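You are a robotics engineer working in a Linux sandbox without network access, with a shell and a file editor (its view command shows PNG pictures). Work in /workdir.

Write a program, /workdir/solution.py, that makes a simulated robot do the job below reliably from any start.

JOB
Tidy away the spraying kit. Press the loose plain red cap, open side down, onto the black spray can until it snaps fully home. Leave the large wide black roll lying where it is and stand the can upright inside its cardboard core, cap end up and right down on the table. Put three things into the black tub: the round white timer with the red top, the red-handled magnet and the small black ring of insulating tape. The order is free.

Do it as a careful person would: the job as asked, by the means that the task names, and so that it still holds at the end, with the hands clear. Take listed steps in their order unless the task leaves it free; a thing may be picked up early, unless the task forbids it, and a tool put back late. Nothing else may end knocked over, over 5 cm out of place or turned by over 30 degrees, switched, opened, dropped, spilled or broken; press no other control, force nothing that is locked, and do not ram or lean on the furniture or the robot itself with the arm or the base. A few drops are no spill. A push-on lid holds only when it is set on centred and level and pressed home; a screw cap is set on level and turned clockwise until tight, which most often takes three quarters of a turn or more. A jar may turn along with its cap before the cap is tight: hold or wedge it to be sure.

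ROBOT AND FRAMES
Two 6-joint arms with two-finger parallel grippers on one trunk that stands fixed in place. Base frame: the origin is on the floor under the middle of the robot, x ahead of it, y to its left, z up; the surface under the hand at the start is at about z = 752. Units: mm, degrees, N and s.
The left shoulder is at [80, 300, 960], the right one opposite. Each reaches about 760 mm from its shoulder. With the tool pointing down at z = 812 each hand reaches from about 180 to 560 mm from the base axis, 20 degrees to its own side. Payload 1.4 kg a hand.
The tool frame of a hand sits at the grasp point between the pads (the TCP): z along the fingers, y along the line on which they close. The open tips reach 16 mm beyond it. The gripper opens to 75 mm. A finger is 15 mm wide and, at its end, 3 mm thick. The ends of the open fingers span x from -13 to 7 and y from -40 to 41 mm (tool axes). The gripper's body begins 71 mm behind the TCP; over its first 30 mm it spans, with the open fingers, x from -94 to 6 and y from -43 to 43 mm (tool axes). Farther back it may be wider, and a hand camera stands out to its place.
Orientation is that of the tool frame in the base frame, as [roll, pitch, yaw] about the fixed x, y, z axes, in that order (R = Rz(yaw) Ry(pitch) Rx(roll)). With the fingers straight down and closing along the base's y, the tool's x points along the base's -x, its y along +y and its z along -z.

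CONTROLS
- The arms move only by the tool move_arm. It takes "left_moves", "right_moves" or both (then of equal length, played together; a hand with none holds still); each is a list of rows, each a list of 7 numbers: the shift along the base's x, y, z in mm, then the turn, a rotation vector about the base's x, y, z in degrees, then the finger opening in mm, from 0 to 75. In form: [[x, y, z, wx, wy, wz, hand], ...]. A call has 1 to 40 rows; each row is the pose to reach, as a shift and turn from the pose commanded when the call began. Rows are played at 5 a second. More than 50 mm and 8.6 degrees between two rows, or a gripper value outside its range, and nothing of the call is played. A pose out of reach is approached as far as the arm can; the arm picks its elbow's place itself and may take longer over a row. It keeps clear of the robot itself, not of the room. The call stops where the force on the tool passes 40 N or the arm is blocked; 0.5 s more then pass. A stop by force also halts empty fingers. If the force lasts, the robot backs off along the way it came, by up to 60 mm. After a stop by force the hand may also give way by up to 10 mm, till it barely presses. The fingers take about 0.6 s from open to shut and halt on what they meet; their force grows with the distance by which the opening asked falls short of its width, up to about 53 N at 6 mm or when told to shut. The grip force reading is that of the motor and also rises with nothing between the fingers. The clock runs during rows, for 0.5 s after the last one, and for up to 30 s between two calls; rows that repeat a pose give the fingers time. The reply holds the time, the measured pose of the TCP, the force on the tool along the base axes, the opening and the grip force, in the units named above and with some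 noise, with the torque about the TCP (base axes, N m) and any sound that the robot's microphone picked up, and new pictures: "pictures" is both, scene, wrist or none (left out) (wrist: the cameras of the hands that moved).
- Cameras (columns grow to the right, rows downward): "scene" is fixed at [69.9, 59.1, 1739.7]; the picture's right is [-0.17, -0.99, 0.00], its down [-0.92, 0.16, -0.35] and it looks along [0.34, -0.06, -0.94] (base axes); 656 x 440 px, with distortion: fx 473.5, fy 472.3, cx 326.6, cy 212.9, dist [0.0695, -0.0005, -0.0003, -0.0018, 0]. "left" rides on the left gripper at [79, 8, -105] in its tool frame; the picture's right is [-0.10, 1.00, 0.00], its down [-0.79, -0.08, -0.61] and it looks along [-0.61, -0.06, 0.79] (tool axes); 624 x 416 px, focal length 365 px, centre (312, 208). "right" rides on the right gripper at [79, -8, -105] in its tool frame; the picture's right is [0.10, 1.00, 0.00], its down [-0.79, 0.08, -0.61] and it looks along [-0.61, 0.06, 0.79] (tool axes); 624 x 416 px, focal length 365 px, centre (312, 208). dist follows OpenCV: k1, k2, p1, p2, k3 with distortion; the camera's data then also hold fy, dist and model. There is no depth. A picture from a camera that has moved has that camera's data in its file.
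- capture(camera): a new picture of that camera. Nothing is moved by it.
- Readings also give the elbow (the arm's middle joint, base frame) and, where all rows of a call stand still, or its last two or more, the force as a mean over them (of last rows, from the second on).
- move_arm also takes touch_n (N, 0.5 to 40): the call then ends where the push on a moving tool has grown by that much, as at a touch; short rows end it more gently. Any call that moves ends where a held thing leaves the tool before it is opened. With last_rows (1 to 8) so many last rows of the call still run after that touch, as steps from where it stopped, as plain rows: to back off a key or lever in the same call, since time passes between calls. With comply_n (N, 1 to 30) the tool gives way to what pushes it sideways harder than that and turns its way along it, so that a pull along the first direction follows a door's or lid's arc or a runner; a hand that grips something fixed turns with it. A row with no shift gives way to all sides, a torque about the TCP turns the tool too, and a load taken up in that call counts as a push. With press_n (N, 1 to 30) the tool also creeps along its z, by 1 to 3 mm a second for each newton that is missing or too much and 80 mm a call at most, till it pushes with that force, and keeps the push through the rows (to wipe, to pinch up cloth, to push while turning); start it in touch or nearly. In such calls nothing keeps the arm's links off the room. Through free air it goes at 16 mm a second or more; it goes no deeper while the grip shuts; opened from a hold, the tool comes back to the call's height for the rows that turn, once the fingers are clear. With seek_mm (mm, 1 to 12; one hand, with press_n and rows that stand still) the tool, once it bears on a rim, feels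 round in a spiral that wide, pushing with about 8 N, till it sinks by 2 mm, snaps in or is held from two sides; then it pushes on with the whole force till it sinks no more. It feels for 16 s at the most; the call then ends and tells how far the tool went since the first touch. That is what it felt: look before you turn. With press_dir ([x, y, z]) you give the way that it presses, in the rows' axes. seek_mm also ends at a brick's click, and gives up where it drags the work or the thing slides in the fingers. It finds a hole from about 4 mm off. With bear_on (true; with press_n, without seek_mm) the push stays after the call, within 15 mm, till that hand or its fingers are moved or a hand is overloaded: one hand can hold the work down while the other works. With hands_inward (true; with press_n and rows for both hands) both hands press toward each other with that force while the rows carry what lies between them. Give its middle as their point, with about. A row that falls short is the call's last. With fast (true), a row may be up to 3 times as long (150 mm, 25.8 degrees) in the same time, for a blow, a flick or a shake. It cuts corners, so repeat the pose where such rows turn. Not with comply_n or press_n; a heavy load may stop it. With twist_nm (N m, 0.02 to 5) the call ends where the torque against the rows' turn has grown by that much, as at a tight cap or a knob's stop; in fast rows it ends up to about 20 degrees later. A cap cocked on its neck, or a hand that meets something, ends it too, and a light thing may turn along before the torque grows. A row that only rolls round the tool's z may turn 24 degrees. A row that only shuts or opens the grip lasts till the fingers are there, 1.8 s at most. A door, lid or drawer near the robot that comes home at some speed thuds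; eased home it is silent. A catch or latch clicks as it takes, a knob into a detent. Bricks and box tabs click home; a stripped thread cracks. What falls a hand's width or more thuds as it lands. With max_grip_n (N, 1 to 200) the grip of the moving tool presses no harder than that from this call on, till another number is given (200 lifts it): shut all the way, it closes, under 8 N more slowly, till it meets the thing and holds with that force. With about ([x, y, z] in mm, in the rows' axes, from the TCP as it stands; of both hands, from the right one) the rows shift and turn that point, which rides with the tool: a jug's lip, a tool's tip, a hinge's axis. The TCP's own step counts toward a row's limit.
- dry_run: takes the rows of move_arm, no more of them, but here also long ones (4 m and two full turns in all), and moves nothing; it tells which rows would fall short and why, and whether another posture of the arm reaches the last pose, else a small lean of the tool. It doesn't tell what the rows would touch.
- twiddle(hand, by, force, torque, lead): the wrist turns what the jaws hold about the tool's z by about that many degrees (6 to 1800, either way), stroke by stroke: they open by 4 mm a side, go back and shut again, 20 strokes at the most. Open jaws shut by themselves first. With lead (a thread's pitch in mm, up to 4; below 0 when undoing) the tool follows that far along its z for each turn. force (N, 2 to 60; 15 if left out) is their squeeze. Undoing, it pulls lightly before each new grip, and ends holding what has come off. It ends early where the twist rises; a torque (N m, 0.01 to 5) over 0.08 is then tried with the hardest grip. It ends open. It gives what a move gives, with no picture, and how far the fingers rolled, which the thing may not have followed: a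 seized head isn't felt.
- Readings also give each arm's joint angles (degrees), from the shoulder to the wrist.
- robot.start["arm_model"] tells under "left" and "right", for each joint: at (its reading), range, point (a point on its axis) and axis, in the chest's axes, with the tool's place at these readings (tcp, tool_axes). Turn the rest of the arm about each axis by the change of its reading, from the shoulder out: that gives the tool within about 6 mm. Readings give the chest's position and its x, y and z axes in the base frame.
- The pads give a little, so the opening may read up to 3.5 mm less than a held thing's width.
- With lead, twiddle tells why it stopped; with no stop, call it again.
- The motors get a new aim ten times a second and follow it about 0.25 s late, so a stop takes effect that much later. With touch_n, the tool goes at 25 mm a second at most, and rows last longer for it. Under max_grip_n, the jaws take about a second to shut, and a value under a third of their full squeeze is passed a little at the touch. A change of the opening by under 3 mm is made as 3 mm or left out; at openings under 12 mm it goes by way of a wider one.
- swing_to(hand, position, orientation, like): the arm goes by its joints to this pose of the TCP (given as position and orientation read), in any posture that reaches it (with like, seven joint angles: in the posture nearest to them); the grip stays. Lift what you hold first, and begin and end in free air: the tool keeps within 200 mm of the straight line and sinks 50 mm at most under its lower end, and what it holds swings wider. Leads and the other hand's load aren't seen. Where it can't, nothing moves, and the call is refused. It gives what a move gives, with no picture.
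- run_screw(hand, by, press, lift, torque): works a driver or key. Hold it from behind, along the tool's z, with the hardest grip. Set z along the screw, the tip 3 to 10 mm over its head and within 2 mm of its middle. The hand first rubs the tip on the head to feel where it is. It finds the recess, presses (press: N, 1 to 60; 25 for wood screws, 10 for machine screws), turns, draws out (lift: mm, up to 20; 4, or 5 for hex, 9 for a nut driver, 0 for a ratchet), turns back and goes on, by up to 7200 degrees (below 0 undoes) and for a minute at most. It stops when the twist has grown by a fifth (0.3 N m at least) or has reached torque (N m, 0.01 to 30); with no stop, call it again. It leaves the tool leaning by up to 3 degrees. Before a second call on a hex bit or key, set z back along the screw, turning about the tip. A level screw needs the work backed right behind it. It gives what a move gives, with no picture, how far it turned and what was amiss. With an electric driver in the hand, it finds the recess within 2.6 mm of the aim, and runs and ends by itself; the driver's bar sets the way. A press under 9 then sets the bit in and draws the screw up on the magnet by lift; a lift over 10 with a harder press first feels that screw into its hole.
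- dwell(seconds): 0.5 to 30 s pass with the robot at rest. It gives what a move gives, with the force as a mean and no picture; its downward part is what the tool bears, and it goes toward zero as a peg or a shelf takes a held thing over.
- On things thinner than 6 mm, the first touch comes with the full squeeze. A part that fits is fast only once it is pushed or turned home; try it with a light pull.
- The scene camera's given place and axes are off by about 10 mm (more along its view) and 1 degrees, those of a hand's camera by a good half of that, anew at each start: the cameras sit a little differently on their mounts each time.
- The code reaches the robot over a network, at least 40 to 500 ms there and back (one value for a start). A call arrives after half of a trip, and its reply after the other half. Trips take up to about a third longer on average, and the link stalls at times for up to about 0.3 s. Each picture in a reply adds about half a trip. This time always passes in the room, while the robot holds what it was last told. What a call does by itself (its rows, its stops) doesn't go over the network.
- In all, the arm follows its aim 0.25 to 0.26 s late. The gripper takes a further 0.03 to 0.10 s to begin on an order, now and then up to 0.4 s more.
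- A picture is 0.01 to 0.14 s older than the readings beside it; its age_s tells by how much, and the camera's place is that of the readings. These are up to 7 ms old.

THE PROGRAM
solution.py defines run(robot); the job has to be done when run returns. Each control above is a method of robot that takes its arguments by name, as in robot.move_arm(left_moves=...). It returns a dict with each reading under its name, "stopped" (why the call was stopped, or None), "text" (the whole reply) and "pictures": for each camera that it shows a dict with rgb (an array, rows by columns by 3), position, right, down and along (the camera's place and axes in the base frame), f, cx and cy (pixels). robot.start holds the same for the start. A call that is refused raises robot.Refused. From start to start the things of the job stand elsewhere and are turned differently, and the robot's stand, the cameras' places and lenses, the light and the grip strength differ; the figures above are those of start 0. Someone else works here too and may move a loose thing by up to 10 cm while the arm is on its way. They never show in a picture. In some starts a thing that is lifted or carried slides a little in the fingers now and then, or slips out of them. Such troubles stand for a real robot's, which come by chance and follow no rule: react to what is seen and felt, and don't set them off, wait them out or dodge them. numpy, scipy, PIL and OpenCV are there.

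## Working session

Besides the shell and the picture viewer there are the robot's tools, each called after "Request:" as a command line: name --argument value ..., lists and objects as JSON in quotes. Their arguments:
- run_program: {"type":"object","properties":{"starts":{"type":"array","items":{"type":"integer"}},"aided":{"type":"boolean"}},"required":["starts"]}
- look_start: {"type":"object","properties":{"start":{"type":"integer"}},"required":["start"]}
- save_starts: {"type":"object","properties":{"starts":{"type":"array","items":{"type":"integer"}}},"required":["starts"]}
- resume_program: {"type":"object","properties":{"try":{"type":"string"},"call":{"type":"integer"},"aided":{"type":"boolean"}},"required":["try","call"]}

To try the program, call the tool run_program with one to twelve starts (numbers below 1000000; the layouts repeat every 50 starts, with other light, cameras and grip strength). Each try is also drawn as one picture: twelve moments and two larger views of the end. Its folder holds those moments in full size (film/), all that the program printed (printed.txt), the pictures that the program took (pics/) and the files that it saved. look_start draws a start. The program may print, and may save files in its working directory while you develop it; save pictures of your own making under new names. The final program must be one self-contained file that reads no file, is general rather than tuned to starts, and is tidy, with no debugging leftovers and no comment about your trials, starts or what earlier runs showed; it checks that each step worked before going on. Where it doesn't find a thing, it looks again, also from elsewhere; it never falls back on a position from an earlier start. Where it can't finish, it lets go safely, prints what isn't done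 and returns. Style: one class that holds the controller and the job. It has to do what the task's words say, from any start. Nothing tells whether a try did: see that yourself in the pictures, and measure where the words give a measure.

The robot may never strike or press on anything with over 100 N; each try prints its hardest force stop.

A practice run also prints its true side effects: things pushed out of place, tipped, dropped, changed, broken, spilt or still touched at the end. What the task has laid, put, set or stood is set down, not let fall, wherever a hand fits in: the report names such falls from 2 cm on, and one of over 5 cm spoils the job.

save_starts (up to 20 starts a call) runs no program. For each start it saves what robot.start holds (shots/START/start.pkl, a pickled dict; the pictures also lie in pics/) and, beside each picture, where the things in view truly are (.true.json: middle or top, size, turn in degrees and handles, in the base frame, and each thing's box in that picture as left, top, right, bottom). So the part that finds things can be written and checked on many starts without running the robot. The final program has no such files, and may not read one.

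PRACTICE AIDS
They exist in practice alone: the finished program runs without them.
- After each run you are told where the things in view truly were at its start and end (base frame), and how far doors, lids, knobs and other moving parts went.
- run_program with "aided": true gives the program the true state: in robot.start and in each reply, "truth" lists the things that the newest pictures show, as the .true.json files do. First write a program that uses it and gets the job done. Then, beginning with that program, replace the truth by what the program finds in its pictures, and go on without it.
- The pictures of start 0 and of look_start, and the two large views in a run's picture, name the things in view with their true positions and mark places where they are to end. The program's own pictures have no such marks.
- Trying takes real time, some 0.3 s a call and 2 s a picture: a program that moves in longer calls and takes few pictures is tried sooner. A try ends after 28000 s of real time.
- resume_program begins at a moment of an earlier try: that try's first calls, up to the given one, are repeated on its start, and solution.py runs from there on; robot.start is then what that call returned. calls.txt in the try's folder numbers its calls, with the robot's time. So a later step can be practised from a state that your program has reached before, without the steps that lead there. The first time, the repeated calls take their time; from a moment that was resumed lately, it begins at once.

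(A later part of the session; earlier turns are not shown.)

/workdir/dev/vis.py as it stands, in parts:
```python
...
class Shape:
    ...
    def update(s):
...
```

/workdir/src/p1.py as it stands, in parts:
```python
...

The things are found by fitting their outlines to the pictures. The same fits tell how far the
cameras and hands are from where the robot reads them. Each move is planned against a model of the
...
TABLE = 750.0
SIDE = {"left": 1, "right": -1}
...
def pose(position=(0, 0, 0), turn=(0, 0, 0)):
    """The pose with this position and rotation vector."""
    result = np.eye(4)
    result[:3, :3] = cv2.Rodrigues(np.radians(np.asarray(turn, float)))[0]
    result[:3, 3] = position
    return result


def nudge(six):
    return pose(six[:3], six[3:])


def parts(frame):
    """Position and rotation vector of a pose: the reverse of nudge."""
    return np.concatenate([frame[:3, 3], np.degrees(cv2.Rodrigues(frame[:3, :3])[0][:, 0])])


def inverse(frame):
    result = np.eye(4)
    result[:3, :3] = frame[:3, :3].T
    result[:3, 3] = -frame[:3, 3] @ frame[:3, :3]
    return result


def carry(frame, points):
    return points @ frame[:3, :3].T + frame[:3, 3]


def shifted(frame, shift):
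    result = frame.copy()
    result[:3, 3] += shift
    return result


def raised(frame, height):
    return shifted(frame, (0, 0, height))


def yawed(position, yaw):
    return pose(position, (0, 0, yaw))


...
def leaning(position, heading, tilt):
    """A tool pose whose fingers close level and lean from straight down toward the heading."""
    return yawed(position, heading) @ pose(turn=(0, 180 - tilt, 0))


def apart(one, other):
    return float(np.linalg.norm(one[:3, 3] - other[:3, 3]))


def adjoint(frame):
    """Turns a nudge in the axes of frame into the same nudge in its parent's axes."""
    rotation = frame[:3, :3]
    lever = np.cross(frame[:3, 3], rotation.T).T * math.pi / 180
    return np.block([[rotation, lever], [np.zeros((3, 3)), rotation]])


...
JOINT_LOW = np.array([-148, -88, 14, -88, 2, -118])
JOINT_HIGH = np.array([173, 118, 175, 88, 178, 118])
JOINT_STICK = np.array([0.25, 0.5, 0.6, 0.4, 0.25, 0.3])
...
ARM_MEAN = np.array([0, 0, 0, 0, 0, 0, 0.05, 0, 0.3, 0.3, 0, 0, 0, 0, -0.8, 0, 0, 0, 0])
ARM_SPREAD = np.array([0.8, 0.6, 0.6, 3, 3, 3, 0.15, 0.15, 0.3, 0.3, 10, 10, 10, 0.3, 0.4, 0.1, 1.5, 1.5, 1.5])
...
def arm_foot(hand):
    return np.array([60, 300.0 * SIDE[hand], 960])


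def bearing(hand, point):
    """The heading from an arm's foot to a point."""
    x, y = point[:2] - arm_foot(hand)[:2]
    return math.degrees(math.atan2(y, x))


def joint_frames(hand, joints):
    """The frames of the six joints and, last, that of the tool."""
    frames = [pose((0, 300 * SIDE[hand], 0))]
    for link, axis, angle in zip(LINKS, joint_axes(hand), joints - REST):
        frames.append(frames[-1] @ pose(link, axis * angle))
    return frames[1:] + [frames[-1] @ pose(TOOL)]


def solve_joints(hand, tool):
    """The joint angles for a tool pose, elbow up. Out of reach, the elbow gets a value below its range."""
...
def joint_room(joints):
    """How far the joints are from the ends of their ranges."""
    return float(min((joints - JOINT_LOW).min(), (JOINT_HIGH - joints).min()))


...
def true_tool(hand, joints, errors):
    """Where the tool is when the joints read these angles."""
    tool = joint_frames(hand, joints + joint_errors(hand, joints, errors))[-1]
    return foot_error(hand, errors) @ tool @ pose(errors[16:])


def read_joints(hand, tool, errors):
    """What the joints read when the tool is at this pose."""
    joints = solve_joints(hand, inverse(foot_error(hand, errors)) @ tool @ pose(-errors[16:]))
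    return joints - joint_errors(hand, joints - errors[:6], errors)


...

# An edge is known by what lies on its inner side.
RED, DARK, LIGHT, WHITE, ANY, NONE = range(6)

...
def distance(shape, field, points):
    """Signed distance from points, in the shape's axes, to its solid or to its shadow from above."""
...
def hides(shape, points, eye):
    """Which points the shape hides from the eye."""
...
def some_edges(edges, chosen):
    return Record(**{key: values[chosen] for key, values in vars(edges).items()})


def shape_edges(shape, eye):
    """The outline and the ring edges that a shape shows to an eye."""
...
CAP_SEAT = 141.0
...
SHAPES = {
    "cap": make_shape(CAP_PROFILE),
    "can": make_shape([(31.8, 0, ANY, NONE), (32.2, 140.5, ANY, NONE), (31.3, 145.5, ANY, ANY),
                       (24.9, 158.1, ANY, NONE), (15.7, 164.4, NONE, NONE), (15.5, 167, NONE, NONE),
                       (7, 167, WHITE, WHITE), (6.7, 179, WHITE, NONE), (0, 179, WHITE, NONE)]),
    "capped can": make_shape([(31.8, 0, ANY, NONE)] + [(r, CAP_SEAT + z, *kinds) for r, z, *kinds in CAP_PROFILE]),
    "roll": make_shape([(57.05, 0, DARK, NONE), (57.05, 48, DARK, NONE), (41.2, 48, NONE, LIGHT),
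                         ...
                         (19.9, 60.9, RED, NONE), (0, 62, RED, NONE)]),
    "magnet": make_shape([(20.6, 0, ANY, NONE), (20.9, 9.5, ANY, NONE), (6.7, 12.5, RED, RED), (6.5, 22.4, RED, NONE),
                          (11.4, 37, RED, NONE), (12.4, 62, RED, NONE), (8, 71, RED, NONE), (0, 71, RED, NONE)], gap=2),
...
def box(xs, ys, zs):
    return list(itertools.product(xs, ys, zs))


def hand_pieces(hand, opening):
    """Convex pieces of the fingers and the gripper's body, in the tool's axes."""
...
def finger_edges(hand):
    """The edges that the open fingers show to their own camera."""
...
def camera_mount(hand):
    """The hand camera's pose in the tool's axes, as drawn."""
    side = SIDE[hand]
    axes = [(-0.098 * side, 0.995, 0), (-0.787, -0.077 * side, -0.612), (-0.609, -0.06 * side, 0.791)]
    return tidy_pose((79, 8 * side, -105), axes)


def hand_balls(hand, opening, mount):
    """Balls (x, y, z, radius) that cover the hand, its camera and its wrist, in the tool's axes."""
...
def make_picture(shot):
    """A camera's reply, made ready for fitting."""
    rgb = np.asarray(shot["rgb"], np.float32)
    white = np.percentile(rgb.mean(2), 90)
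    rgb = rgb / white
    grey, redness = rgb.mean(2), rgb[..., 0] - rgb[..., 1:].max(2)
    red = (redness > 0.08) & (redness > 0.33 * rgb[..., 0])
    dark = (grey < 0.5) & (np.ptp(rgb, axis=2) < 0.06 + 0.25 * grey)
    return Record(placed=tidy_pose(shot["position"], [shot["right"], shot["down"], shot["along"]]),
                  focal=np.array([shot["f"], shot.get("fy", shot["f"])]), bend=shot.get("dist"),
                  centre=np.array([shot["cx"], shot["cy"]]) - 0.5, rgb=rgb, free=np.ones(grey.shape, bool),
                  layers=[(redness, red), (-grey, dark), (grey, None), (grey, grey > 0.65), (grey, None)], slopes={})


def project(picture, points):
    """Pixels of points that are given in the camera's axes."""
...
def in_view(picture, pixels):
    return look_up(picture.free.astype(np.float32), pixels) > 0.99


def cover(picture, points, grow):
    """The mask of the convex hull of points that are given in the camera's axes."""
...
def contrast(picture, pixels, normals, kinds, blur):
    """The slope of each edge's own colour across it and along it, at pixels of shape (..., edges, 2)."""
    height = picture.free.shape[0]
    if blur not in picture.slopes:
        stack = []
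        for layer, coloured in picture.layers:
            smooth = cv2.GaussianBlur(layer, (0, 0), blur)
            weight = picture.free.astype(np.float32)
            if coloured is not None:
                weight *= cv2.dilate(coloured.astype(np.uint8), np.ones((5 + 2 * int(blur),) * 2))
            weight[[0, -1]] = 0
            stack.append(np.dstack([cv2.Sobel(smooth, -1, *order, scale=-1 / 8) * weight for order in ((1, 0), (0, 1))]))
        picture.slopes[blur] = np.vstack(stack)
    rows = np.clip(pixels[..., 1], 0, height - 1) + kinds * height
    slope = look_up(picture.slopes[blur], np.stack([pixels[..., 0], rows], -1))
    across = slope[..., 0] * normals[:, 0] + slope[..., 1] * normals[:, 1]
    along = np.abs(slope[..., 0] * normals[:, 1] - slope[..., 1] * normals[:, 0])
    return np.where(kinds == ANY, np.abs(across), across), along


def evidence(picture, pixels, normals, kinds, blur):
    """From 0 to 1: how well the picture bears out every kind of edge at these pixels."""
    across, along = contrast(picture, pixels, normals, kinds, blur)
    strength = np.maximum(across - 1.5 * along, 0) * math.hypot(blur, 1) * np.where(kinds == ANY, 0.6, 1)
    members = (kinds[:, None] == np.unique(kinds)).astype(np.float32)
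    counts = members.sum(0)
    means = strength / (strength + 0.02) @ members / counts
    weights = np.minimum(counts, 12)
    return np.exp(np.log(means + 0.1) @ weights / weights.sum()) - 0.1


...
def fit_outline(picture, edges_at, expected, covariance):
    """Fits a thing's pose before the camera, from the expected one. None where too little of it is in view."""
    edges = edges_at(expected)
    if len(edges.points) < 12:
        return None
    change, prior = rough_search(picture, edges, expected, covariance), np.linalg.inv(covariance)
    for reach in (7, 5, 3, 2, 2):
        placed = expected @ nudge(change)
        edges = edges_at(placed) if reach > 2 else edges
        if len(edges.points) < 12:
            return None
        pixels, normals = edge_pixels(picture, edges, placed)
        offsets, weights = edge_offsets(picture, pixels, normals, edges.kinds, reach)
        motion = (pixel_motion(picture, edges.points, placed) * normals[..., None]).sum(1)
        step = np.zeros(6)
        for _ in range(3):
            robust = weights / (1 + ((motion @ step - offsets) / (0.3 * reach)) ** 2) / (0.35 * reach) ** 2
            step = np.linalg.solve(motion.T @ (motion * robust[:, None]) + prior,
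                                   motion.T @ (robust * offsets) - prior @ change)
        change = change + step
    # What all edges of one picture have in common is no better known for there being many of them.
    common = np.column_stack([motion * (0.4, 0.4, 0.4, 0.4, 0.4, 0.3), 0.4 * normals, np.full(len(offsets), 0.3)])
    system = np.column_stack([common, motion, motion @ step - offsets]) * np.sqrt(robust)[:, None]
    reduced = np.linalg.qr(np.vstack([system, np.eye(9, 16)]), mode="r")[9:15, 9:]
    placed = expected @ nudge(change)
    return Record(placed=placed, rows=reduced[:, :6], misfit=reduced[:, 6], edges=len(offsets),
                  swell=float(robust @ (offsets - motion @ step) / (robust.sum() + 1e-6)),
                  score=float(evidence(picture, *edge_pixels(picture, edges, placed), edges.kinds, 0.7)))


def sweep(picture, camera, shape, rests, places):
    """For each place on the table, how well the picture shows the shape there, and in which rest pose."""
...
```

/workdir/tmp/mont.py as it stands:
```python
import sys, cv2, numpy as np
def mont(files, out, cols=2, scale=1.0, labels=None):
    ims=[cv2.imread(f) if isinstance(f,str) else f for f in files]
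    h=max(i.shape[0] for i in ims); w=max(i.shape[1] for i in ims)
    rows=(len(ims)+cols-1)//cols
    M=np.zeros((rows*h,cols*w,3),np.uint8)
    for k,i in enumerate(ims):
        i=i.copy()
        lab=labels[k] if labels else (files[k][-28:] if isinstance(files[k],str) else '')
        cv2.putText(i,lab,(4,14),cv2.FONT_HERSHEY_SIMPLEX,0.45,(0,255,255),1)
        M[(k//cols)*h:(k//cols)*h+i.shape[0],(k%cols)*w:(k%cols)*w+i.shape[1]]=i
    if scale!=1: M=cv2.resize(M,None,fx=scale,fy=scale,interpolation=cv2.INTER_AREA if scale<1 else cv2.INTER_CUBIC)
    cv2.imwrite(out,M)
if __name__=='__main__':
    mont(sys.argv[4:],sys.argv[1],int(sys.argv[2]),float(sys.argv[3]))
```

View /workdir/tmp/m1.png

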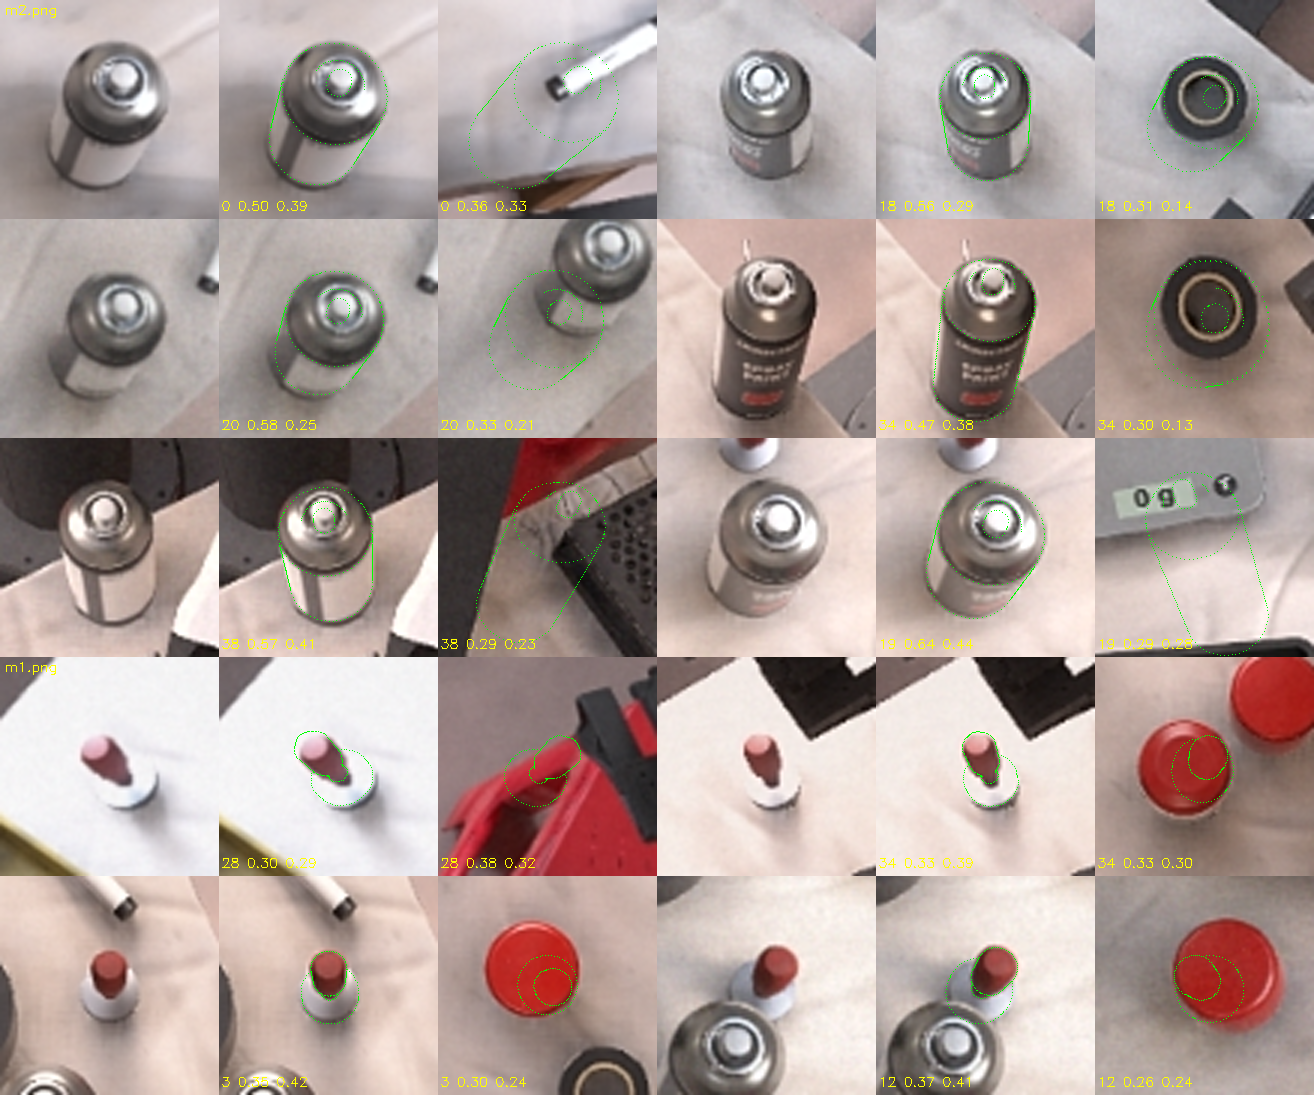

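```bash
cd /workdir; python - <<'EOF'
s=open('src/p1.py').read()
s=s.replace("""# An edge is known by what lies on its inner side.
RED, DARK, LIGHT, WHITE, ANY, NONE = range(6)""","""# An edge is known by what lies on its inner side. A faint one helps a fit, but need not show.
RED, DARK, LIGHT, WHITE, ANY, FAINT, NONE = range(7)""")
s=s.replace("(grey, grey > 0.65), (grey, None)]","(grey, grey > 0.65)] + [(grey, None)] * 2")
s=s.replace("np.where(kinds == ANY, np.abs(across), across)","np.where(kinds >= ANY, np.abs(across), across)")
s=s.replace("weights = np.minimum(counts, 12)","weights = np.minimum(counts, 12) * np.where(np.unique(kinds) == FAINT, 0.15, 1)")
s=s.replace("(20.6, 0, ANY, NONE), (20.9, 9.5, ANY, NONE)","(20.6, 0, FAINT, NONE), (20.9, 9.5, FAINT, NONE)")
s=s.replace("(31.8, 0, ANY, NONE)] + [(r","(31.8, 0, FAINT, NONE)] + [(r")
s=s.replace("(redness > 0.08) & (redness > 0.33 * rgb[..., 0])","(redness > 0.07) & (redness > 0.22 * rgb[..., 0])")
s=s.replace("edges.kinds, 0.7)))","edges.kinds, 1.2)))")
s=s.replace("(7, 167, WHITE, WHITE), (6.7, 179, WHITE, NONE)","(7.4, 167, WHITE, WHITE), (7, 179, WHITE, NONE)")
open('src/p1.py','w').write(s)
EOF
cat > src/p2.py <<'EOF'


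# --------------------------------------------------------------------------------------- grasps

LOOSE = ("tape", "timer", "magnet")
WIDTHS = {"cap": 64, "can": 64.4, "timer": 62, "magnet": 24, "tape": 12, "tub": 4}
SQUEEZE = {"cap": 20, "can": 30, "timer": 20, "magnet": 25, "tape": 15, "tub": 50}
CLUTTER_TOP = TABLE + 55
MAP_CORNER, MAP_CELL, MAP_CELLS = np.array([-100.0, -900.0]), 5.0, (220, 360)


def grasps(name):
    """Ways to hold an upright thing: the tool's pose in its axes, the openings for taking and leaving it."""
    found = []
    for tilt in range(0, 70, 5):
        tip_depth = 16 * math.cos(math.radians(tilt)) + 6 * math.sin(math.radians(tilt))
        places = {"cap": [(3, 0, 31)], "can": [(3, 0, CAP_SEAT + 3), (3, 0, CAP_SEAT + 9)],
                  "timer": [(3, 0, 40), (3, 0, 50)], "magnet": [(2, 0, 52), (2, 0, 62)],
                  "tape": [(tilt / 8, side, 5 + tip_depth) for side in (-24.6, 24.6)]}[name]
        take, leave = {"magnet": (48, 36), "tape": (38, 23), "timer": (75, 72)}.get(name, (75, 75))
        cost = 0.3 * abs(tilt - 15) if name == "cap" else 0.06 * abs(tilt - 20)
        found += [Record(tool=leaning(place, 0, tilt), take=take, leave=leave,
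                         cost=cost + 0.2 * (place[2] - places[0][2])) for place in places]
    return sorted(found, key=lambda grasp: grasp.cost)


def blend(first, last, share):
    """The pose that lies this share of the way from first to last."""
    result = first @ pose(turn=share * parts(inverse(first) @ last)[3:])
    result[:3, 3] = first[:3, 3] + share * (last[:3, 3] - first[:3, 3])
    return result


def step_count(first, last, shift, turn):
    return math.ceil(max(apart(first, last) / shift, np.linalg.norm(parts(inverse(first) @ last)[3:]) / turn, 1))


class Job:
    """The controller, what it knows of the table, and the steps of the job."""

    def __init__(self, robot):
        self.robot = robot
        self.readings = dict(robot.start)
        self.openings = {hand: 75.0 for hand in SIDE}
        self.leads = {hand: np.zeros(6) for hand in SIDE}
        self.mounts = {hand: camera_mount(hand) for hand in SIDE}
        self.finger_shots = {hand: [robot.start["pictures"][hand]] for hand in SIDE}
        self.mean, self.spread, self.values = np.zeros((3, 0))
        self.covariance = np.zeros((0, 0))
        self.errors = {hand: self.add_unknowns(ARM_MEAN, ARM_SPREAD) for hand in SIDE}
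        self.errors["scene"] = self.add_unknowns(np.zeros(6), (8, 8, 15, 1, 1, 1))
        self.sightings, self.calibrated = [], set()
        self.things, self.load = {}, None
        self.open_table = self.cloth = None

    # ------------------------------------------------------------------------------ estimating

    def add_unknowns(self, mean, spread):
        """Adds numbers to those that are estimated, and tells where they are kept."""
        first = len(self.mean)
        self.mean, self.values = np.append(self.mean, mean), np.append(self.values, mean)
        self.spread = np.append(self.spread, spread)
        known, self.covariance = self.covariance, np.diag(self.spread ** 2)
        self.covariance[:first, :first] = known
        return slice(first, len(self.mean))

    def note(self, name, placed, loose=5.0, sunk=0.5, shape=None):
        """Takes a thing to be at a new place, give or take loose mm along the table and sunk mm in height."""
        up = np.abs(placed[2, :3])
        spread = np.concatenate([loose + (sunk - loose) * up, 0.4 * sunk + loose * up * (name == "tub")])
        shape = shape or (self.things[name].shape if name in self.things else SHAPES[name])
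        self.things[name] = Record(shape=shape, base=placed, at=self.add_unknowns(np.zeros(6), spread), sunk=sunk)

    def place_of(self, name):
        if self.load and self.load.name == name:
            return self.tool(self.load.hand) @ self.load.grip
        thing = self.things[name]
        return thing.base @ nudge(self.values[thing.at])

    def camera(self, view, errors=None):
        errors = self.values[self.errors[view.source]] if errors is None else errors
        if view.source == "scene":
            return view.given @ nudge(errors)
        return true_tool(view.source, view.joints, errors) @ self.mounts[view.source]

    def expect(self, view, thing):
        """A thing's pose before a camera, the unknowns that it depends on, and how it moves with them."""
        placed = inverse(self.camera(view)) @ thing.base @ nudge(self.values[thing.at])
        unknowns = np.r_[self.errors[view.source], thing.at]
        return placed, unknowns, np.hstack([-adjoint(inverse(placed)) @ view.motion, np.eye(6)])

    def estimate(self):
        """Brings all unknowns into line with all sightings; one that disagrees counts for less."""
        for _ in range(2):
            information = np.diag(self.spread ** -2.0)
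            pull = (self.mean - self.values) / self.spread ** 2
            for view, thing, fit in self.sightings:
                placed, unknowns, motion = self.expect(view, thing)
                misfit = fit.rows @ parts(inverse(fit.placed) @ placed) + fit.misfit
                rows = fit.rows @ motion
                fit.weight = 1 / (1 + misfit @ misfit / 16) if hasattr(fit, "weight") else 1
                information[np.ix_(unknowns, unknowns)] += fit.weight * rows.T @ rows
                pull[unknowns] -= fit.weight * rows.T @ misfit
            self.covariance = np.linalg.inv(information)
            self.values = self.values + self.covariance @ pull

    # --------------------------------------------------------------------------------- looking

    def fit_mount(self, hand):
        """Finds how a hand's camera sits from the open fingers, dark in all of its pictures."""
        shots = self.finger_shots[hand]
        picture = make_picture({**shots[0], "rgb": np.max([shot["rgb"] for shot in shots], axis=0)})
        edges = finger_edges(hand)

        def edges_at(placed):
            return some_edges(edges, in_view(picture, project(picture, carry(placed, edges.points))))

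        covariance = np.diag([5, 5, 5, 0.5, 0.5, 0.5]) ** 2
        fits = [fit_outline(picture, edges_at, inverse(camera_mount(hand) @ pose((0, 0, depth))), covariance)
                for depth in range(-12, 13, 4)]
        self.mounts[hand] = inverse(max(filter(None, fits), key=lambda fit: fit.score).placed)

    def mask_hand(self, picture, hand):
        to_camera = inverse(self.mounts[hand])
        for piece in hand_pieces(hand, self.readings[f"{hand}_opening"]):
            picture.free &= ~cover(picture, carry(to_camera, piece), 5)

    def mask_arms(self, picture, camera):
        cube = np.array(box((-42, 42), (-42, 42), (-42, 42)))
        for hand in SIDE:
            joints = self.joints(hand)
            frames = [inverse(camera) @ frame for frame in joint_frames(hand, joints)]
            for one, other in zip(frames[:4], frames[1:5]):
                picture.free &= ~cover(picture, np.vstack([carry(one, cube), carry(other, cube)]), 3)
            tool = inverse(camera) @ self.tool(hand)
            for piece in (np.vstack(hand_pieces(hand, self.openings[hand]) + [box((-140, 0), (-35, 35), (-135, -205))]),
                          np.array(box((-20, 100), (-18, 18), (-105, -140)))):
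                picture.free &= ~cover(picture, carry(tool, piece), 4)

    def take_view(self, source):
        """A new picture, without the robot's own parts, and the view that it was taken from."""
        shot = self.robot.capture(camera=source)["pictures"][source]
        picture = make_picture(shot)
        view = Record(source=source, given=picture.placed, joints=None if source == "scene" else self.joints(source))
        if source == "scene":
            self.mask_arms(picture, self.camera(view))
        else:
            if len(self.finger_shots[source]) < 4 and self.openings[source] == 75:
                self.finger_shots[source].append(shot)
                self.fit_mount(source)
            self.mask_hand(picture, source)
        errors, back = self.values[self.errors[source]], inverse(self.camera(view))
        view.motion = np.column_stack([parts(back @ self.camera(view, errors + step)) * 50
                                       for step in np.eye(len(errors)) / 50])
        return picture, view

    def edge_finder(self, picture, camera, name, shape, places=None):
        """A function that gives the edges of a thing that are in view, for any pose before the camera."""
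        places = places or {other: self.place_of(other) for other in self.things}
        others = [(self.things[other].shape, inverse(place) @ camera) for other, place in places.items()
                  if other != name]

        def edges_at(placed):
            edges = shape_edges(shape, inverse(placed)[:3, 3])
            points = carry(placed, edges.points)
            shown = (points[:, 2] > 30) & in_view(picture, project(picture, points))
            for other, to_other in others:
                if shown.any():
                    shown[shown] = ~hides(other, carry(to_other, points[shown]), to_other[:3, 3])
            edges_at.share = shown.mean()
            return some_edges(edges, shown)

        return edges_at

    def track(self, picture, view, name):
        """Looks for a thing where it should be: True if it is there, False if not, None if out of view."""
        thing = self.things[name]
        expected, unknowns, motion = self.expect(view, thing)
        covariance = motion @ self.covariance[np.ix_(unknowns, unknowns)] @ motion.T
        slack = np.diag(np.concatenate([3 - 2 * np.abs(thing.base[2, :3]), (0.5, 0.5, 2 if name == "tub" else 0.5)]))
        edges_at = self.edge_finder(picture, self.camera(view), name, thing.shape)
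        edges_at(expected)
        share = edges_at.share
        vague = np.trace(covariance[:3, :3]) > 15 ** 2
        fit = share > (0.5 if vague else 0.2) and fit_outline(picture, edges_at, expected, covariance + slack ** 2)
        self.trace("track", view.source, name, share, fit, picture, edges_at, expected)
        if not fit or fit.score < (0.3 if thing.shape is SHAPES["can"] else 0.55 if vague else 0.4):
            return False if share > 0.5 else None
        misfit = fit.rows @ parts(inverse(fit.placed) @ expected) + fit.misfit
        if misfit @ np.linalg.solve(fit.rows @ covariance @ fit.rows.T + np.eye(6), misfit) > 30:
            if share < 0.4:
                return None
            self.note(name, self.place_of(name), loose=8, sunk=thing.sunk)
        self.sightings.append((view, self.things[name], fit))
        self.estimate()
        return True

    def look(self, source):
        """Takes a picture and tells, for each thing, whether it shows where it should."""
        picture, view = self.take_view(source)
        held = self.load and self.load.name
        order = [name for name in ("roll", "cap", "timer", "tape", "tub", "magnet", "can") if name in self.things]
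        seen = {held: self.check_load(picture)} if held and source == self.load.hand else {}
        for _ in range(2):
            seen.update({name: self.track(picture, view, name) for name in order if name != held and not seen.get(name)})
            if source in self.calibrated:
                break
        self.last_picture = picture, view
        return seen

    def check_load(self, picture):
        """Measures how the held thing sits in the fingers."""
        load, shape = self.load, self.things[self.load.name].shape
        mount = self.mounts[load.hand]
        to_grip = adjoint(inverse(load.grip))
        covariance = to_grip @ np.diag([4, 1, 4, 1, 4, 2]) ** 2 @ to_grip.T
        edges_at = self.edge_finder(picture, self.tool(load.hand) @ mount, load.name, shape)
        fit = fit_outline(picture, edges_at, inverse(mount) @ load.grip, covariance)
        self.trace("load", load.hand, load.name, edges_at.share, fit, picture, edges_at, inverse(mount) @ load.grip)
        if not fit or fit.score < 0.35:
            return False
        load.grip = mount @ fit.placed
        return True

    def search(self, picture, view, name, shape, rests):
        """The best places on the table for a thing of this shape in the scene picture, best first."""
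        camera, step = self.camera(view), 9 if name == "tub" else 5
        places = np.array(box(np.arange(40, 900, step), np.arange(-850, 850, step), [TABLE]))
        places = places[np.min([np.linalg.norm(places - arm_foot(hand), axis=1) for hand in SIDE], axis=0) < 900]
        pixels = project(picture, carry(inverse(camera), places + (0, 0, shape.height / 2)))
        places = places[((pixels > 0) & (pixels < picture.free.shape[::-1])).all(1)]
        for other in set(self.things) - {name} - ({"tub", "roll"} if name not in ("tub", "roll") else set()):
            places = places[np.linalg.norm(places - self.place_of(other)[:3, 3], axis=1) > 40]
        scores, choices = sweep(picture, camera, shape, rests, places)
        edges_at, found = self.edge_finder(picture, camera, name, shape), []
        for _ in range(4):
            best = scores.argmax()
            scores[np.linalg.norm(places - places[best], axis=1) < 35] = 0
            placed = shifted(rests[choices[best]], places[best])
            up = np.abs(placed[2, :3])
            fit = fit_outline(picture, edges_at, inverse(camera) @ placed, np.diag([*(5 + 3 * up), *(1 + 5 * up)]) ** 2)
            if fit:
                found.append(Record(placed=placed, fit=fit, score=fit.score * math.sqrt(edges_at.share)))
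        self.trace("search", name, [(f.placed[:2, 3], round(f.score, 2)) for f in found])
        return sorted(found, key=lambda candidate: -candidate.score)

    def accept(self, view, name, shape, candidate):
        turn = parts(inverse(candidate.placed) @ self.camera(view) @ candidate.fit.placed)[3:]
        self.note(name, candidate.placed @ pose(turn=turn * np.abs(candidate.placed[2, :3])), loose=30, shape=shape)
        self.sightings.append((view, self.things[name], candidate.fit))
        self.estimate()

    def trace(self, *args):
        pass

    # ---------------------------------------------------------------------------------- moving

    def joints(self, hand):
        roll, pitch, yaw = self.readings[f"{hand}_orientation"]
        return solve_joints(hand, yawed(self.readings[f"{hand}_position"], yaw)
                            @ pose(turn=(0, pitch, 0)) @ pose(turn=(roll, 0, 0)))

    def tool(self, hand):
        return true_tool(hand, self.joints(hand), self.values[self.errors[hand]])

    def posture(self, hand, tool):
        return read_joints(hand, tool, self.values[self.errors[hand]])

    def send(self, hand, rows, **options):
        rows = [[float(number) for number in (*row, self.openings[hand])] for row in rows]
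        reply = self.robot.move_arm(**{f"{hand}_moves": rows}, **options)
        self.readings.update(reply)
        return reply

    def glide(self, hand, goal, pace=30, **options):
        """Moves the tool straight to a pose and tells why it stopped short, if it did.

        A joint sticks until its aim is some way ahead, so each one is led on the side that it moves to.
        """
        start = self.tool(hand)
        count = math.ceil(1.5 * step_count(start, goal, pace, pace / 6)) + 1
        shares = np.arange(1, count + 1) / count
        postures = [self.posture(hand, blend(start, goal, share)) for share in shares ** 2 * (3 - 2 * shares)]
        for first in range(0, count, 40):
            joints, lead = self.joints(hand), self.leads[hand]
            origin, rows, passed = joint_frames(hand, joints + JOINT_STICK * lead)[-1], [], []
            for posture in postures[first:first + 40]:
                lead = np.clip(lead + (posture - joints) / 0.1, -1, 1)
                joints = np.clip(posture, JOINT_LOW + 1, JOINT_HIGH - 1)
                aim = joint_frames(hand, joints + JOINT_STICK * lead)[-1]
                rows.append([*(aim[:3, 3] - origin[:3, 3]), *parts(aim @ inverse(origin))[3:]])
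                passed.append((joints, lead))
            reply = self.send(hand, rows, **options)
            joints = self.joints(hand)
            self.leads[hand] = min(passed, key=lambda row: np.abs(row[0] - joints).sum())[1] if reply["stopped"] else lead
            self.trace("glide", hand, goal, reply)
            if reply["stopped"]:
                return reply["stopped"]
        return None

    def move(self, hand, goal, within=None, pace=30):
        """Moves through free air, and corrects what is left over until the tool is within so many mm."""
        for _ in range(6):
            stopped = self.glide(hand, goal, pace)
            self.check_grip()
            if stopped:
                raise RuntimeError(f"the {hand} hand was stopped: {stopped}")
            miss = parts(inverse(goal) @ self.tool(hand))
            if within is None or np.linalg.norm(miss * (1, 1, 1, 0.7, 0.7, 0.3)) < within:
                return

    def set_fingers(self, hand, opening, force=200):
        self.openings[hand] = opening
        self.send(hand, np.zeros((5 if force == 200 else 8, 6)), max_grip_n=force)

    def check_grip(self):
        load = self.load
        if load and self.readings[f"{load.hand}_opening"] < load.width - max(2, 0.25 * load.width):
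            self.load = None
            del self.things[load.name]
            raise RuntimeError(f"the {load.name} has slipped from the fingers")

    # -------------------------------------------------------------------------------- planning

    def solids(self, without=()):
        """Shapes and inverse poses of the things that are to be kept clear of."""
        held = self.load and self.load.name
        return [(thing.shape, inverse(self.place_of(name))) for name, thing in self.things.items()
                if name != held and name not in without]

    def clutter_gap(self, points):
        cells = np.clip(((points[:, :2] - MAP_CORNER) / MAP_CELL).round().astype(int), 0, np.array(MAP_CELLS) - 1)
        return np.hypot(self.open_table[cells[:, 0], cells[:, 1]], np.maximum(points[:, 2] - CLUTTER_TOP, 0))

    def room(self, tool, balls, solids, wary=False):
        """The least gap between balls that ride on the tool and the table, the things and the robot's trunk."""
        points, radii = carry(tool, balls[:, :3]), balls[:, 3]
        gaps = points[:, 2] - TABLE - radii
        gaps = gaps if wary else np.where(radii > 0, gaps, 3 * gaps)
        trunk = np.maximum(np.column_stack([points[:, 0] - 115, np.abs(points[:, 1]) - 420, points[:, 2] - 985]), 0)
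        least = min(gaps.min(), (np.linalg.norm(trunk, axis=1) - radii).min() + 10 * wary)
        if self.open_table is not None:
            least = min(least, max((self.clutter_gap(points) - radii).min(), 0 if wary else 5))
        for shape, to_shape in solids:
            if np.linalg.norm(carry(to_shape, tool[:3, 3])[:2]) < shape.reach + 260:
                least = min(least, (distance(shape, shape.shadow, carry(to_shape, points)) - radii).min())
        return least

    def balls(self, hand):
        """The balls of a hand as it is now, with what it holds."""
        balls = hand_balls(hand, self.readings[f"{hand}_opening"], self.mounts[hand])
        if self.load and self.load.hand == hand:
            skin = carry(self.load.grip, self.things[self.load.name].shape.skin)
            balls = np.vstack([balls, np.column_stack([skin, np.zeros(len(skin))])])
        return balls

    def route(self, hand, goal):
        """Poses that lead to a goal: straight up, across as low as there is room for, and straight down."""
        start, balls, solids = self.tool(hand), self.balls(hand), self.solids()
        lifts = (0, 15, 30, 50, 75, 100, 130, 165, 200, 240)
        middle = blend(start, goal, 0.5)
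        turn = yawed((0, 0, 0), bearing(hand, middle[:3, 3]))
        bends = [shifted(middle, carry(turn, np.array(offset)))
                 for offset in box((-140, -70, 0, 70, 140), (-100, 0, 100), (0, 50, 100, 160, 220))]
        poses = [raised(end, lift) for end in (start, goal) for lift in lifts] + bends
        ups, downs = range(len(lifts)), range(len(lifts), 2 * len(lifts))
        ways = list(itertools.product(ups, downs)) + list(itertools.product(ups, range(2 * len(lifts), len(poses)), downs))
        spots = [frame[:3, 3].tolist() for frame in poses]
        ways.sort(key=lambda way: lifts[way[0]] + lifts[way[-1] - len(lifts)] + 30 * len(way)
                  + sum(math.dist(spots[a], spots[b]) for a, b in zip(way, way[1:])))
        known = {}

        def pose_room(frame):
            return self.room(frame, balls, solids, wary=True) if joint_room(self.posture(hand, frame)) > 1 else -1

        def leg_room(a, b):
            if (a, b) not in known:
                count = step_count(poses[a], poses[b], 15, 5) if a != b else 0
                shares = sorted(np.linspace(0, 1, count + 1), key=lambda share: abs(share - 0.5))
                least = math.inf
                for share in shares:
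                    least = min(least, pose_room(blend(poses[a], poses[b], share)))
                    if least < 6:
                        break
                known[a, b] = least
            return known[a, b]

        for margin in (22, 12, 6) if hand in self.calibrated else (45, 25):
            for way in ways:
                if (all(leg_room(a, a) >= margin for a in way)
                        and all(leg_room(a, b) >= margin for a, b in zip(way, way[1:]))):
                    return [poses[a] for a in way if a not in (0, len(lifts))] + [goal]
        return None

    def travel(self, hand, goal, within=None):
        poses = self.route(hand, goal)
        if not poses:
            raise RuntimeError(f"the {hand} hand finds no free way")
        for frame in poses[:-1]:
            self.move(hand, frame)
        self.move(hand, goal, within)

    def park(self, hand, swing=0):
        """Draws an arm back and up, out of the scene camera's way."""
        foot = yawed(arm_foot(hand), -SIDE[hand] * swing)
        goal = foot @ leaning((175, 0, 100), 0, 12)
        if apart(self.tool(hand), goal) > 40:
            self.travel(hand, goal)
EOF
cat > build.sh <<'EOF'
#!/bin/bash
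# build.sh [extra files]: concatenates the parts into solution.py
cd /workdir; cat src/p1.py src/p2.py "$@" > solution.py; python -c "import solution"
EOF
chmod +x build.sh; ./build.sh
cat > tmp/t_est.py <<'EOF'
import sys,pickle,time; sys.path.insert(0,'/workdir'); sys.path.insert(0,'/workdir/tmp')
from solution import *
np.set_printoptions(suppress=True,linewidth=200,precision=1)
NAMES={'lid':'cap','kitchen timer':'timer','insulating tape':'tape','duct tape':'roll','pick-up magnet':'magnet','spray can':'can','plastic tub':'tub'}
class Fake:
    def capture(s,camera): return {'pictures':{camera:s.pics[camera]}}
stats={}
for run in sys.argv[1:]:
    log=pickle.load(open(f'/workdir/runs/{run}/log.pkl','rb')); r=Fake(); r.start=log[0][2]; r.pics=r.start['pictures']; J=Job(r); T={}
    for n,k,rep in log:
        for t in rep.get('truth',[]):
            if t['name'] in NAMES: T.setdefault(NAMES[t['name']],t)
    rng=np.random.default_rng(1)
    for n,t in T.items(): J.note(n,yawed([*(t['centre'][:2]+rng.normal(0,8,2)),TABLE],t['yaw']),loose=15)
    def trace(kind,src,name,share,fit,*a):
        if kind=='track' and share>0.2: stats.setdefault(name,[]).append((share,fit.score if fit else 0))
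    J.trace=trace
    t0=time.time(); print(run,J.look('scene')); cnt={'left':0,'right':0}; errs=[]; miss=[]
    for i,(n,k,rep) in enumerate(log[1:]):
        J.readings.update(rep)
        for t in rep.get('truth',[]):
            if t['name'] in NAMES: T[NAMES[t['name']]]=t
        for c,p in rep.get('pictures',{}).items():
            if c=='scene': continue
            r.pics={c:p}; J.openings[c]=75 if J.readings[c+'_opening']>74 else 10
            n0=len(J.sightings); v0=J.values.copy(); old=dict(J.things); seen=J.look(c); cnt[c]+=1
            if cnt[c]==3: J.calibrated.add(c)
            miss+=[(i,c[0],n) for n,v in seen.items() if v is False]+[(i,c[0],n,'new') for n in old if J.things[n] is not old[n]]
            v1=J.values.copy(); t1=J.tool(c); J.values[:len(v0)]=v0; t2=J.tool(c); J.values=v1
            errs.append(apart(t1,t2))
    print(' time %.0f'%(time.time()-t0),'pics',cnt,'miss',miss); print(' tool change',np.array(errs))
    E=np.array([J.place_of(n)[:2,3] for n in T]); G=np.array([T[n]['centre'][:2] for n in T]); E-=E.mean(0); G-=G.mean(0); u,_,vt=np.linalg.svd(E.T@G)
    print(' err',dict(zip(T,np.linalg.norm(E@u@vt-G,axis=1).round(1).tolist())),'weights',np.percentile([f.weight for _,_,f in J.sightings],[2,10,50]).round(2).tolist())
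    for h in SIDE: print(' ',h,J.values[J.errors[h]],parts(inverse(camera_mount(h))@J.mounts[h]))
for n,v in stats.items(): v=np.array(v); print(n,len(v),(100*np.percentile(v[:,1],[0,5,10,25,50,90])).round())
EOF
export OPENBLAS_NUM_THREADS=1; python tmp/t_est.py 003_start0 004_start3 004_start8 004_start16
```

```text
003_start0 {'roll': True, 'cap': True, 'timer': True, 'tape': True, 'tub': True, 'magnet': None, 'can': True}
 time 8 pics {'left': 16, 'right': 8} miss [(22, 'l', 'roll', 'new'), (56, 'r', 'tub', 'new')]
 tool change [8.1 5.7 3.1 2.  0.9 1.  0.2 0.5 0.4 0.7 0.4 0.6 0.4 0.4 0.2 0.2 5.3 1.9 2.7 1.5 3.5 1.9 0.6 3.1]
 err {'can': 1.7, 'tape': 2.4, 'tub': 13.1, 'magnet': 2.6, 'timer': 1.9, 'roll': 3.0, 'cap': 2.7} weights [0.35, 0.54, 0.75]
  left [ 0.1  0.5  0.6 -0.2  1.4  1.6  0.1 -0.   0.6  0.3  1.8  2.2 -1.9 -0.1 -1.2 -0.   0.5  2.  -1.7] [ 1.   2.7 -7.1  0.9 -0.4 -0.2]
  right [ 0.6  0.5  0.7 -1.1 -1.  -3.3  0.2  0.   0.4  0.3  5.5 -2.   4.   0.  -1.2  0.   0.2  1.9  0. ] [-6.   3.1 -6.6  0.1  0.   0.7]
004_start3 {'roll': True, 'cap': True, 'timer': True, 'tape': True, 'tub': True, 'magnet': True, 'can': True}
 time 19 pics {'left': 19, 'right': 19} miss [(2, 'l', 'can', 'new'), (9, 'l', 'can', 'new'), (25, 'l', 'magnet'), (28, 'l', 'magnet'), (34, 'l', 'magnet'), (37, 'l', 'magnet'), (39, 'l', 'magnet'), (42, 'l', 'magnet'), (47, 'r', 'can', 'new'), (69, 'r', 'can', 'new'), (74, 'r', 'can', 'new')]
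 tool change [10.5  0.9  2.1  0.6  0.3  0.3  3.7  1.1  2.   1.8  0.9  0.6  0.3  0.4  2.   1.9  0.6  0.7  2.   4.3  0.7  0.7  0.2  0.   0.2  3.4  0.4  0.5  1.4  0.3  0.7  0.3  0.7  0.5  0.3  0.8  0.4  0.6]
 err {'can': 15.6, 'tape': 13.4, 'tub': 3.4, 'magnet': 51.6, 'timer': 6.3, 'roll': 12.5, 'cap': 11.3} weights [0.36, 0.53, 0.77]
  left [-0.1  0.5  0.7  3.7 -1.  -0.3  0.1 -0.1  0.4 -0.  14.8  3.6 -3.  -0.2 -0.9  0.   0.7 -1.  -2.3] [ 1.1  2.5 -2.3  0.4  0.  -0.1]
  right [-0.1  0.4  0.  -1.5 -0.3  1.3  0.1  0.   0.1  0.3 -7.1 -1.6  0.4 -0.2 -0.8 -0.   1.8  0.  -3. ] [-0.3 -2.5  5.9 -0.1 -0.2  0.3]
004_start8 {'roll': True, 'cap': True, 'timer': True, 'tape': True, 'tub': True, 'magnet': True, 'can': True}
 time 18 pics {'left': 19, 'right': 19} miss [(28, 'l', 'can', 'new'), (42, 'l', 'can', 'new'), (55, 'r', 'can', 'new'), (77, 'r', 'tape', 'new')]
 tool change [ 5.3  2.4  2.2  1.   0.2  0.1  1.3  1.5  3.9  1.7  2.8  1.9  0.8  5.8  0.8  1.9  1.2  1.7  0.4 14.   4.   1.8  0.5  0.4  0.2  3.4  0.4  0.2  0.6  0.4  0.2  0.5  0.4  1.1  0.3  0.5  0.4  0.3]
 err {'can': 5.1, 'tape': 1.2, 'tub': 1.3, 'magnet': 1.4, 'timer': 0.5, 'roll': 1.0, 'cap': 0.8} weights [0.37, 0.52, 0.8]
  left [ 0.5 -0.3  0.6 -1.7  1.5 -5.4  0.2 -0.   0.3  0.5  5.3 -2.7 -0.4 -0.5 -0.9 -0.   1.5  0.5 -1.2] [ 2.  -2.5 -0.8 -0.5  0.2 -0. ]
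  right [ 1.5 -0.1  0.6 -2.4  3.2  0.1  0.1 -0.   0.2  0.6  5.3  2.4  1.6  0.1 -0.6  0.   1.9 -0.8 -3. ] [ 0.3  2.  -3.  -0.1  0.7  0.1]
004_start16 {'roll': True, 'cap': True, 'timer': True, 'tape': True, 'tub': True, 'magnet': True, 'can': True}
 time 17 pics {'left': 19, 'right': 19} miss [(1, 'l', 'can'), (17, 'l', 'can'), (17, 'l', 'tub', 'new'), (31, 'l', 'tub', 'new'), (47, 'r', 'can', 'new'), (83, 'r', 'tub', 'new')]
 tool change [ 8.8  2.8  2.9  1.5  1.1  0.7  1.3  1.   0.   2.6  3.2  3.1  1.5  1.4  1.1  2.   1.   0.6  2.4 10.5  2.7  1.6  0.3  0.2  0.1  3.4  0.2  0.8  2.2  1.6  0.3  0.2  0.3  1.   0.4  0.6  0.1  0.4]
 err {'can': 0.7, 'tape': 0.4, 'tub': 3.0, 'magnet': 1.4, 'timer': 0.4, 'cap': 0.9, 'roll': 1.3} weights [0.33, 0.55, 0.79]
  left [  0.4  -0.2   0.7  -3.4  -2.1  -4.    0.1  -0.1   0.4   0.1 -10.2  14.5  -0.8  -0.1  -1.1  -0.    1.3  -1.2  -2. ] [-9.2 -1.5  0.4  0.2  0.2  0.2]
  right [-1.3  0.4  0.4  0.9 -2.7  0.9  0.2 -0.1  0.4  0.7 -3.2  7.4 -4.2 -0.1 -1.4 -0.  -0.5 -1.1 -3. ] [ 1.2 -2.6 -4.3 -0.3  0.3 -0.4]
roll 93 [ 0. 23. 64. 77. 85. 89.]
cap 95 [ 0. 79. 81. 82. 85. 89.]
timer 98 [ 0. 76. 86. 87. 88. 89.]
tape 69 [60. 71. 77. 84. 88. 91.]
tub 128 [57. 62. 63. 68. 74. 82.]
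magnet 46 [ 0.  0.  0.  2. 70. 83.]
can 83 [27. 32. 38. 44. 53. 68.]
```

```bash
cd /workdir; cat > src/dbg.py <<'EOF'


import os, pickle, time
np.set_printoptions(suppress=True, linewidth=200, precision=1)
TRUE = {'lid': 'cap', 'kitchen timer': 'timer', 'insulating tape': 'tape', 'duct tape': 'roll', 'pick-up magnet': 'magnet', 'spray can': 'can', 'plastic tub': 'tub'}


def overlay(picture, edges_at, placed, colour):
    if not hasattr(picture, 'drawn'):
        picture.drawn = np.ascontiguousarray(np.clip(215 * picture.rgb[..., ::-1] ** 0.8, 0, 255).astype(np.uint8))
        picture.drawn[~picture.free, 0] |= 64
    share = edges_at.share
    for u, v in np.round(project(picture, carry(placed, edges_at(placed).points))).astype(int):
        picture.drawn[v, u] = colour
    edges_at.share = share
EOF
cat > tmp/t_est2.py <<'EOF'
import sys; sys.argv=sys.argv[:1]+sys.argv[1:]
src=open('/workdir/tmp/t_est.py').read()
src=src.replace("        if kind=='track' and share>0.2:","        if kind=='track' and share>0.2 and fit: overlay(a[0],a[1],a[2],(255,0,255)); overlay(a[0],a[1],fit.placed,(0,255,0)); last[name]=(a[0],project(a[0],carry(fit.placed,a[1](fit.placed).points)),fit.score)\n        if kind=='track' and share>0.2:")
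src=src.replace("            v1=J.values.copy()","            for n in old:\n                if (J.things[n] is not old[n] or seen.get(n) is False) and n!='magnet' and n in last:\n                    p,uv,sc=last[n]; c0=(uv.min(0)+uv.max(0))/2; rr=int(np.ptp(uv,axis=0).max()/2+15); im=cv2.resize(cv2.getRectSubPix(p.drawn,(2*rr,2*rr),tuple(map(float,c0.round()+.5))),(300,300),interpolation=cv2.INTER_LINEAR); cv2.putText(im,'%s %d %s %.2f'%(run[4:],i,n,sc),(2,290),0,.45,(0,255,255),1); ims.append(im)\n            v1=J.values.copy()")
ims=[];last={}
exec(src)
from mont import mont
if ims: mont(ims[:12],'/workdir/tmp/m1.png',4)
EOF
./build.sh src/dbg.py; OPENBLAS_NUM_THREADS=1 python tmp/t_est2.py 003_start0 004_start8 004_start16 > /dev/null
```

```text
(no output)
```

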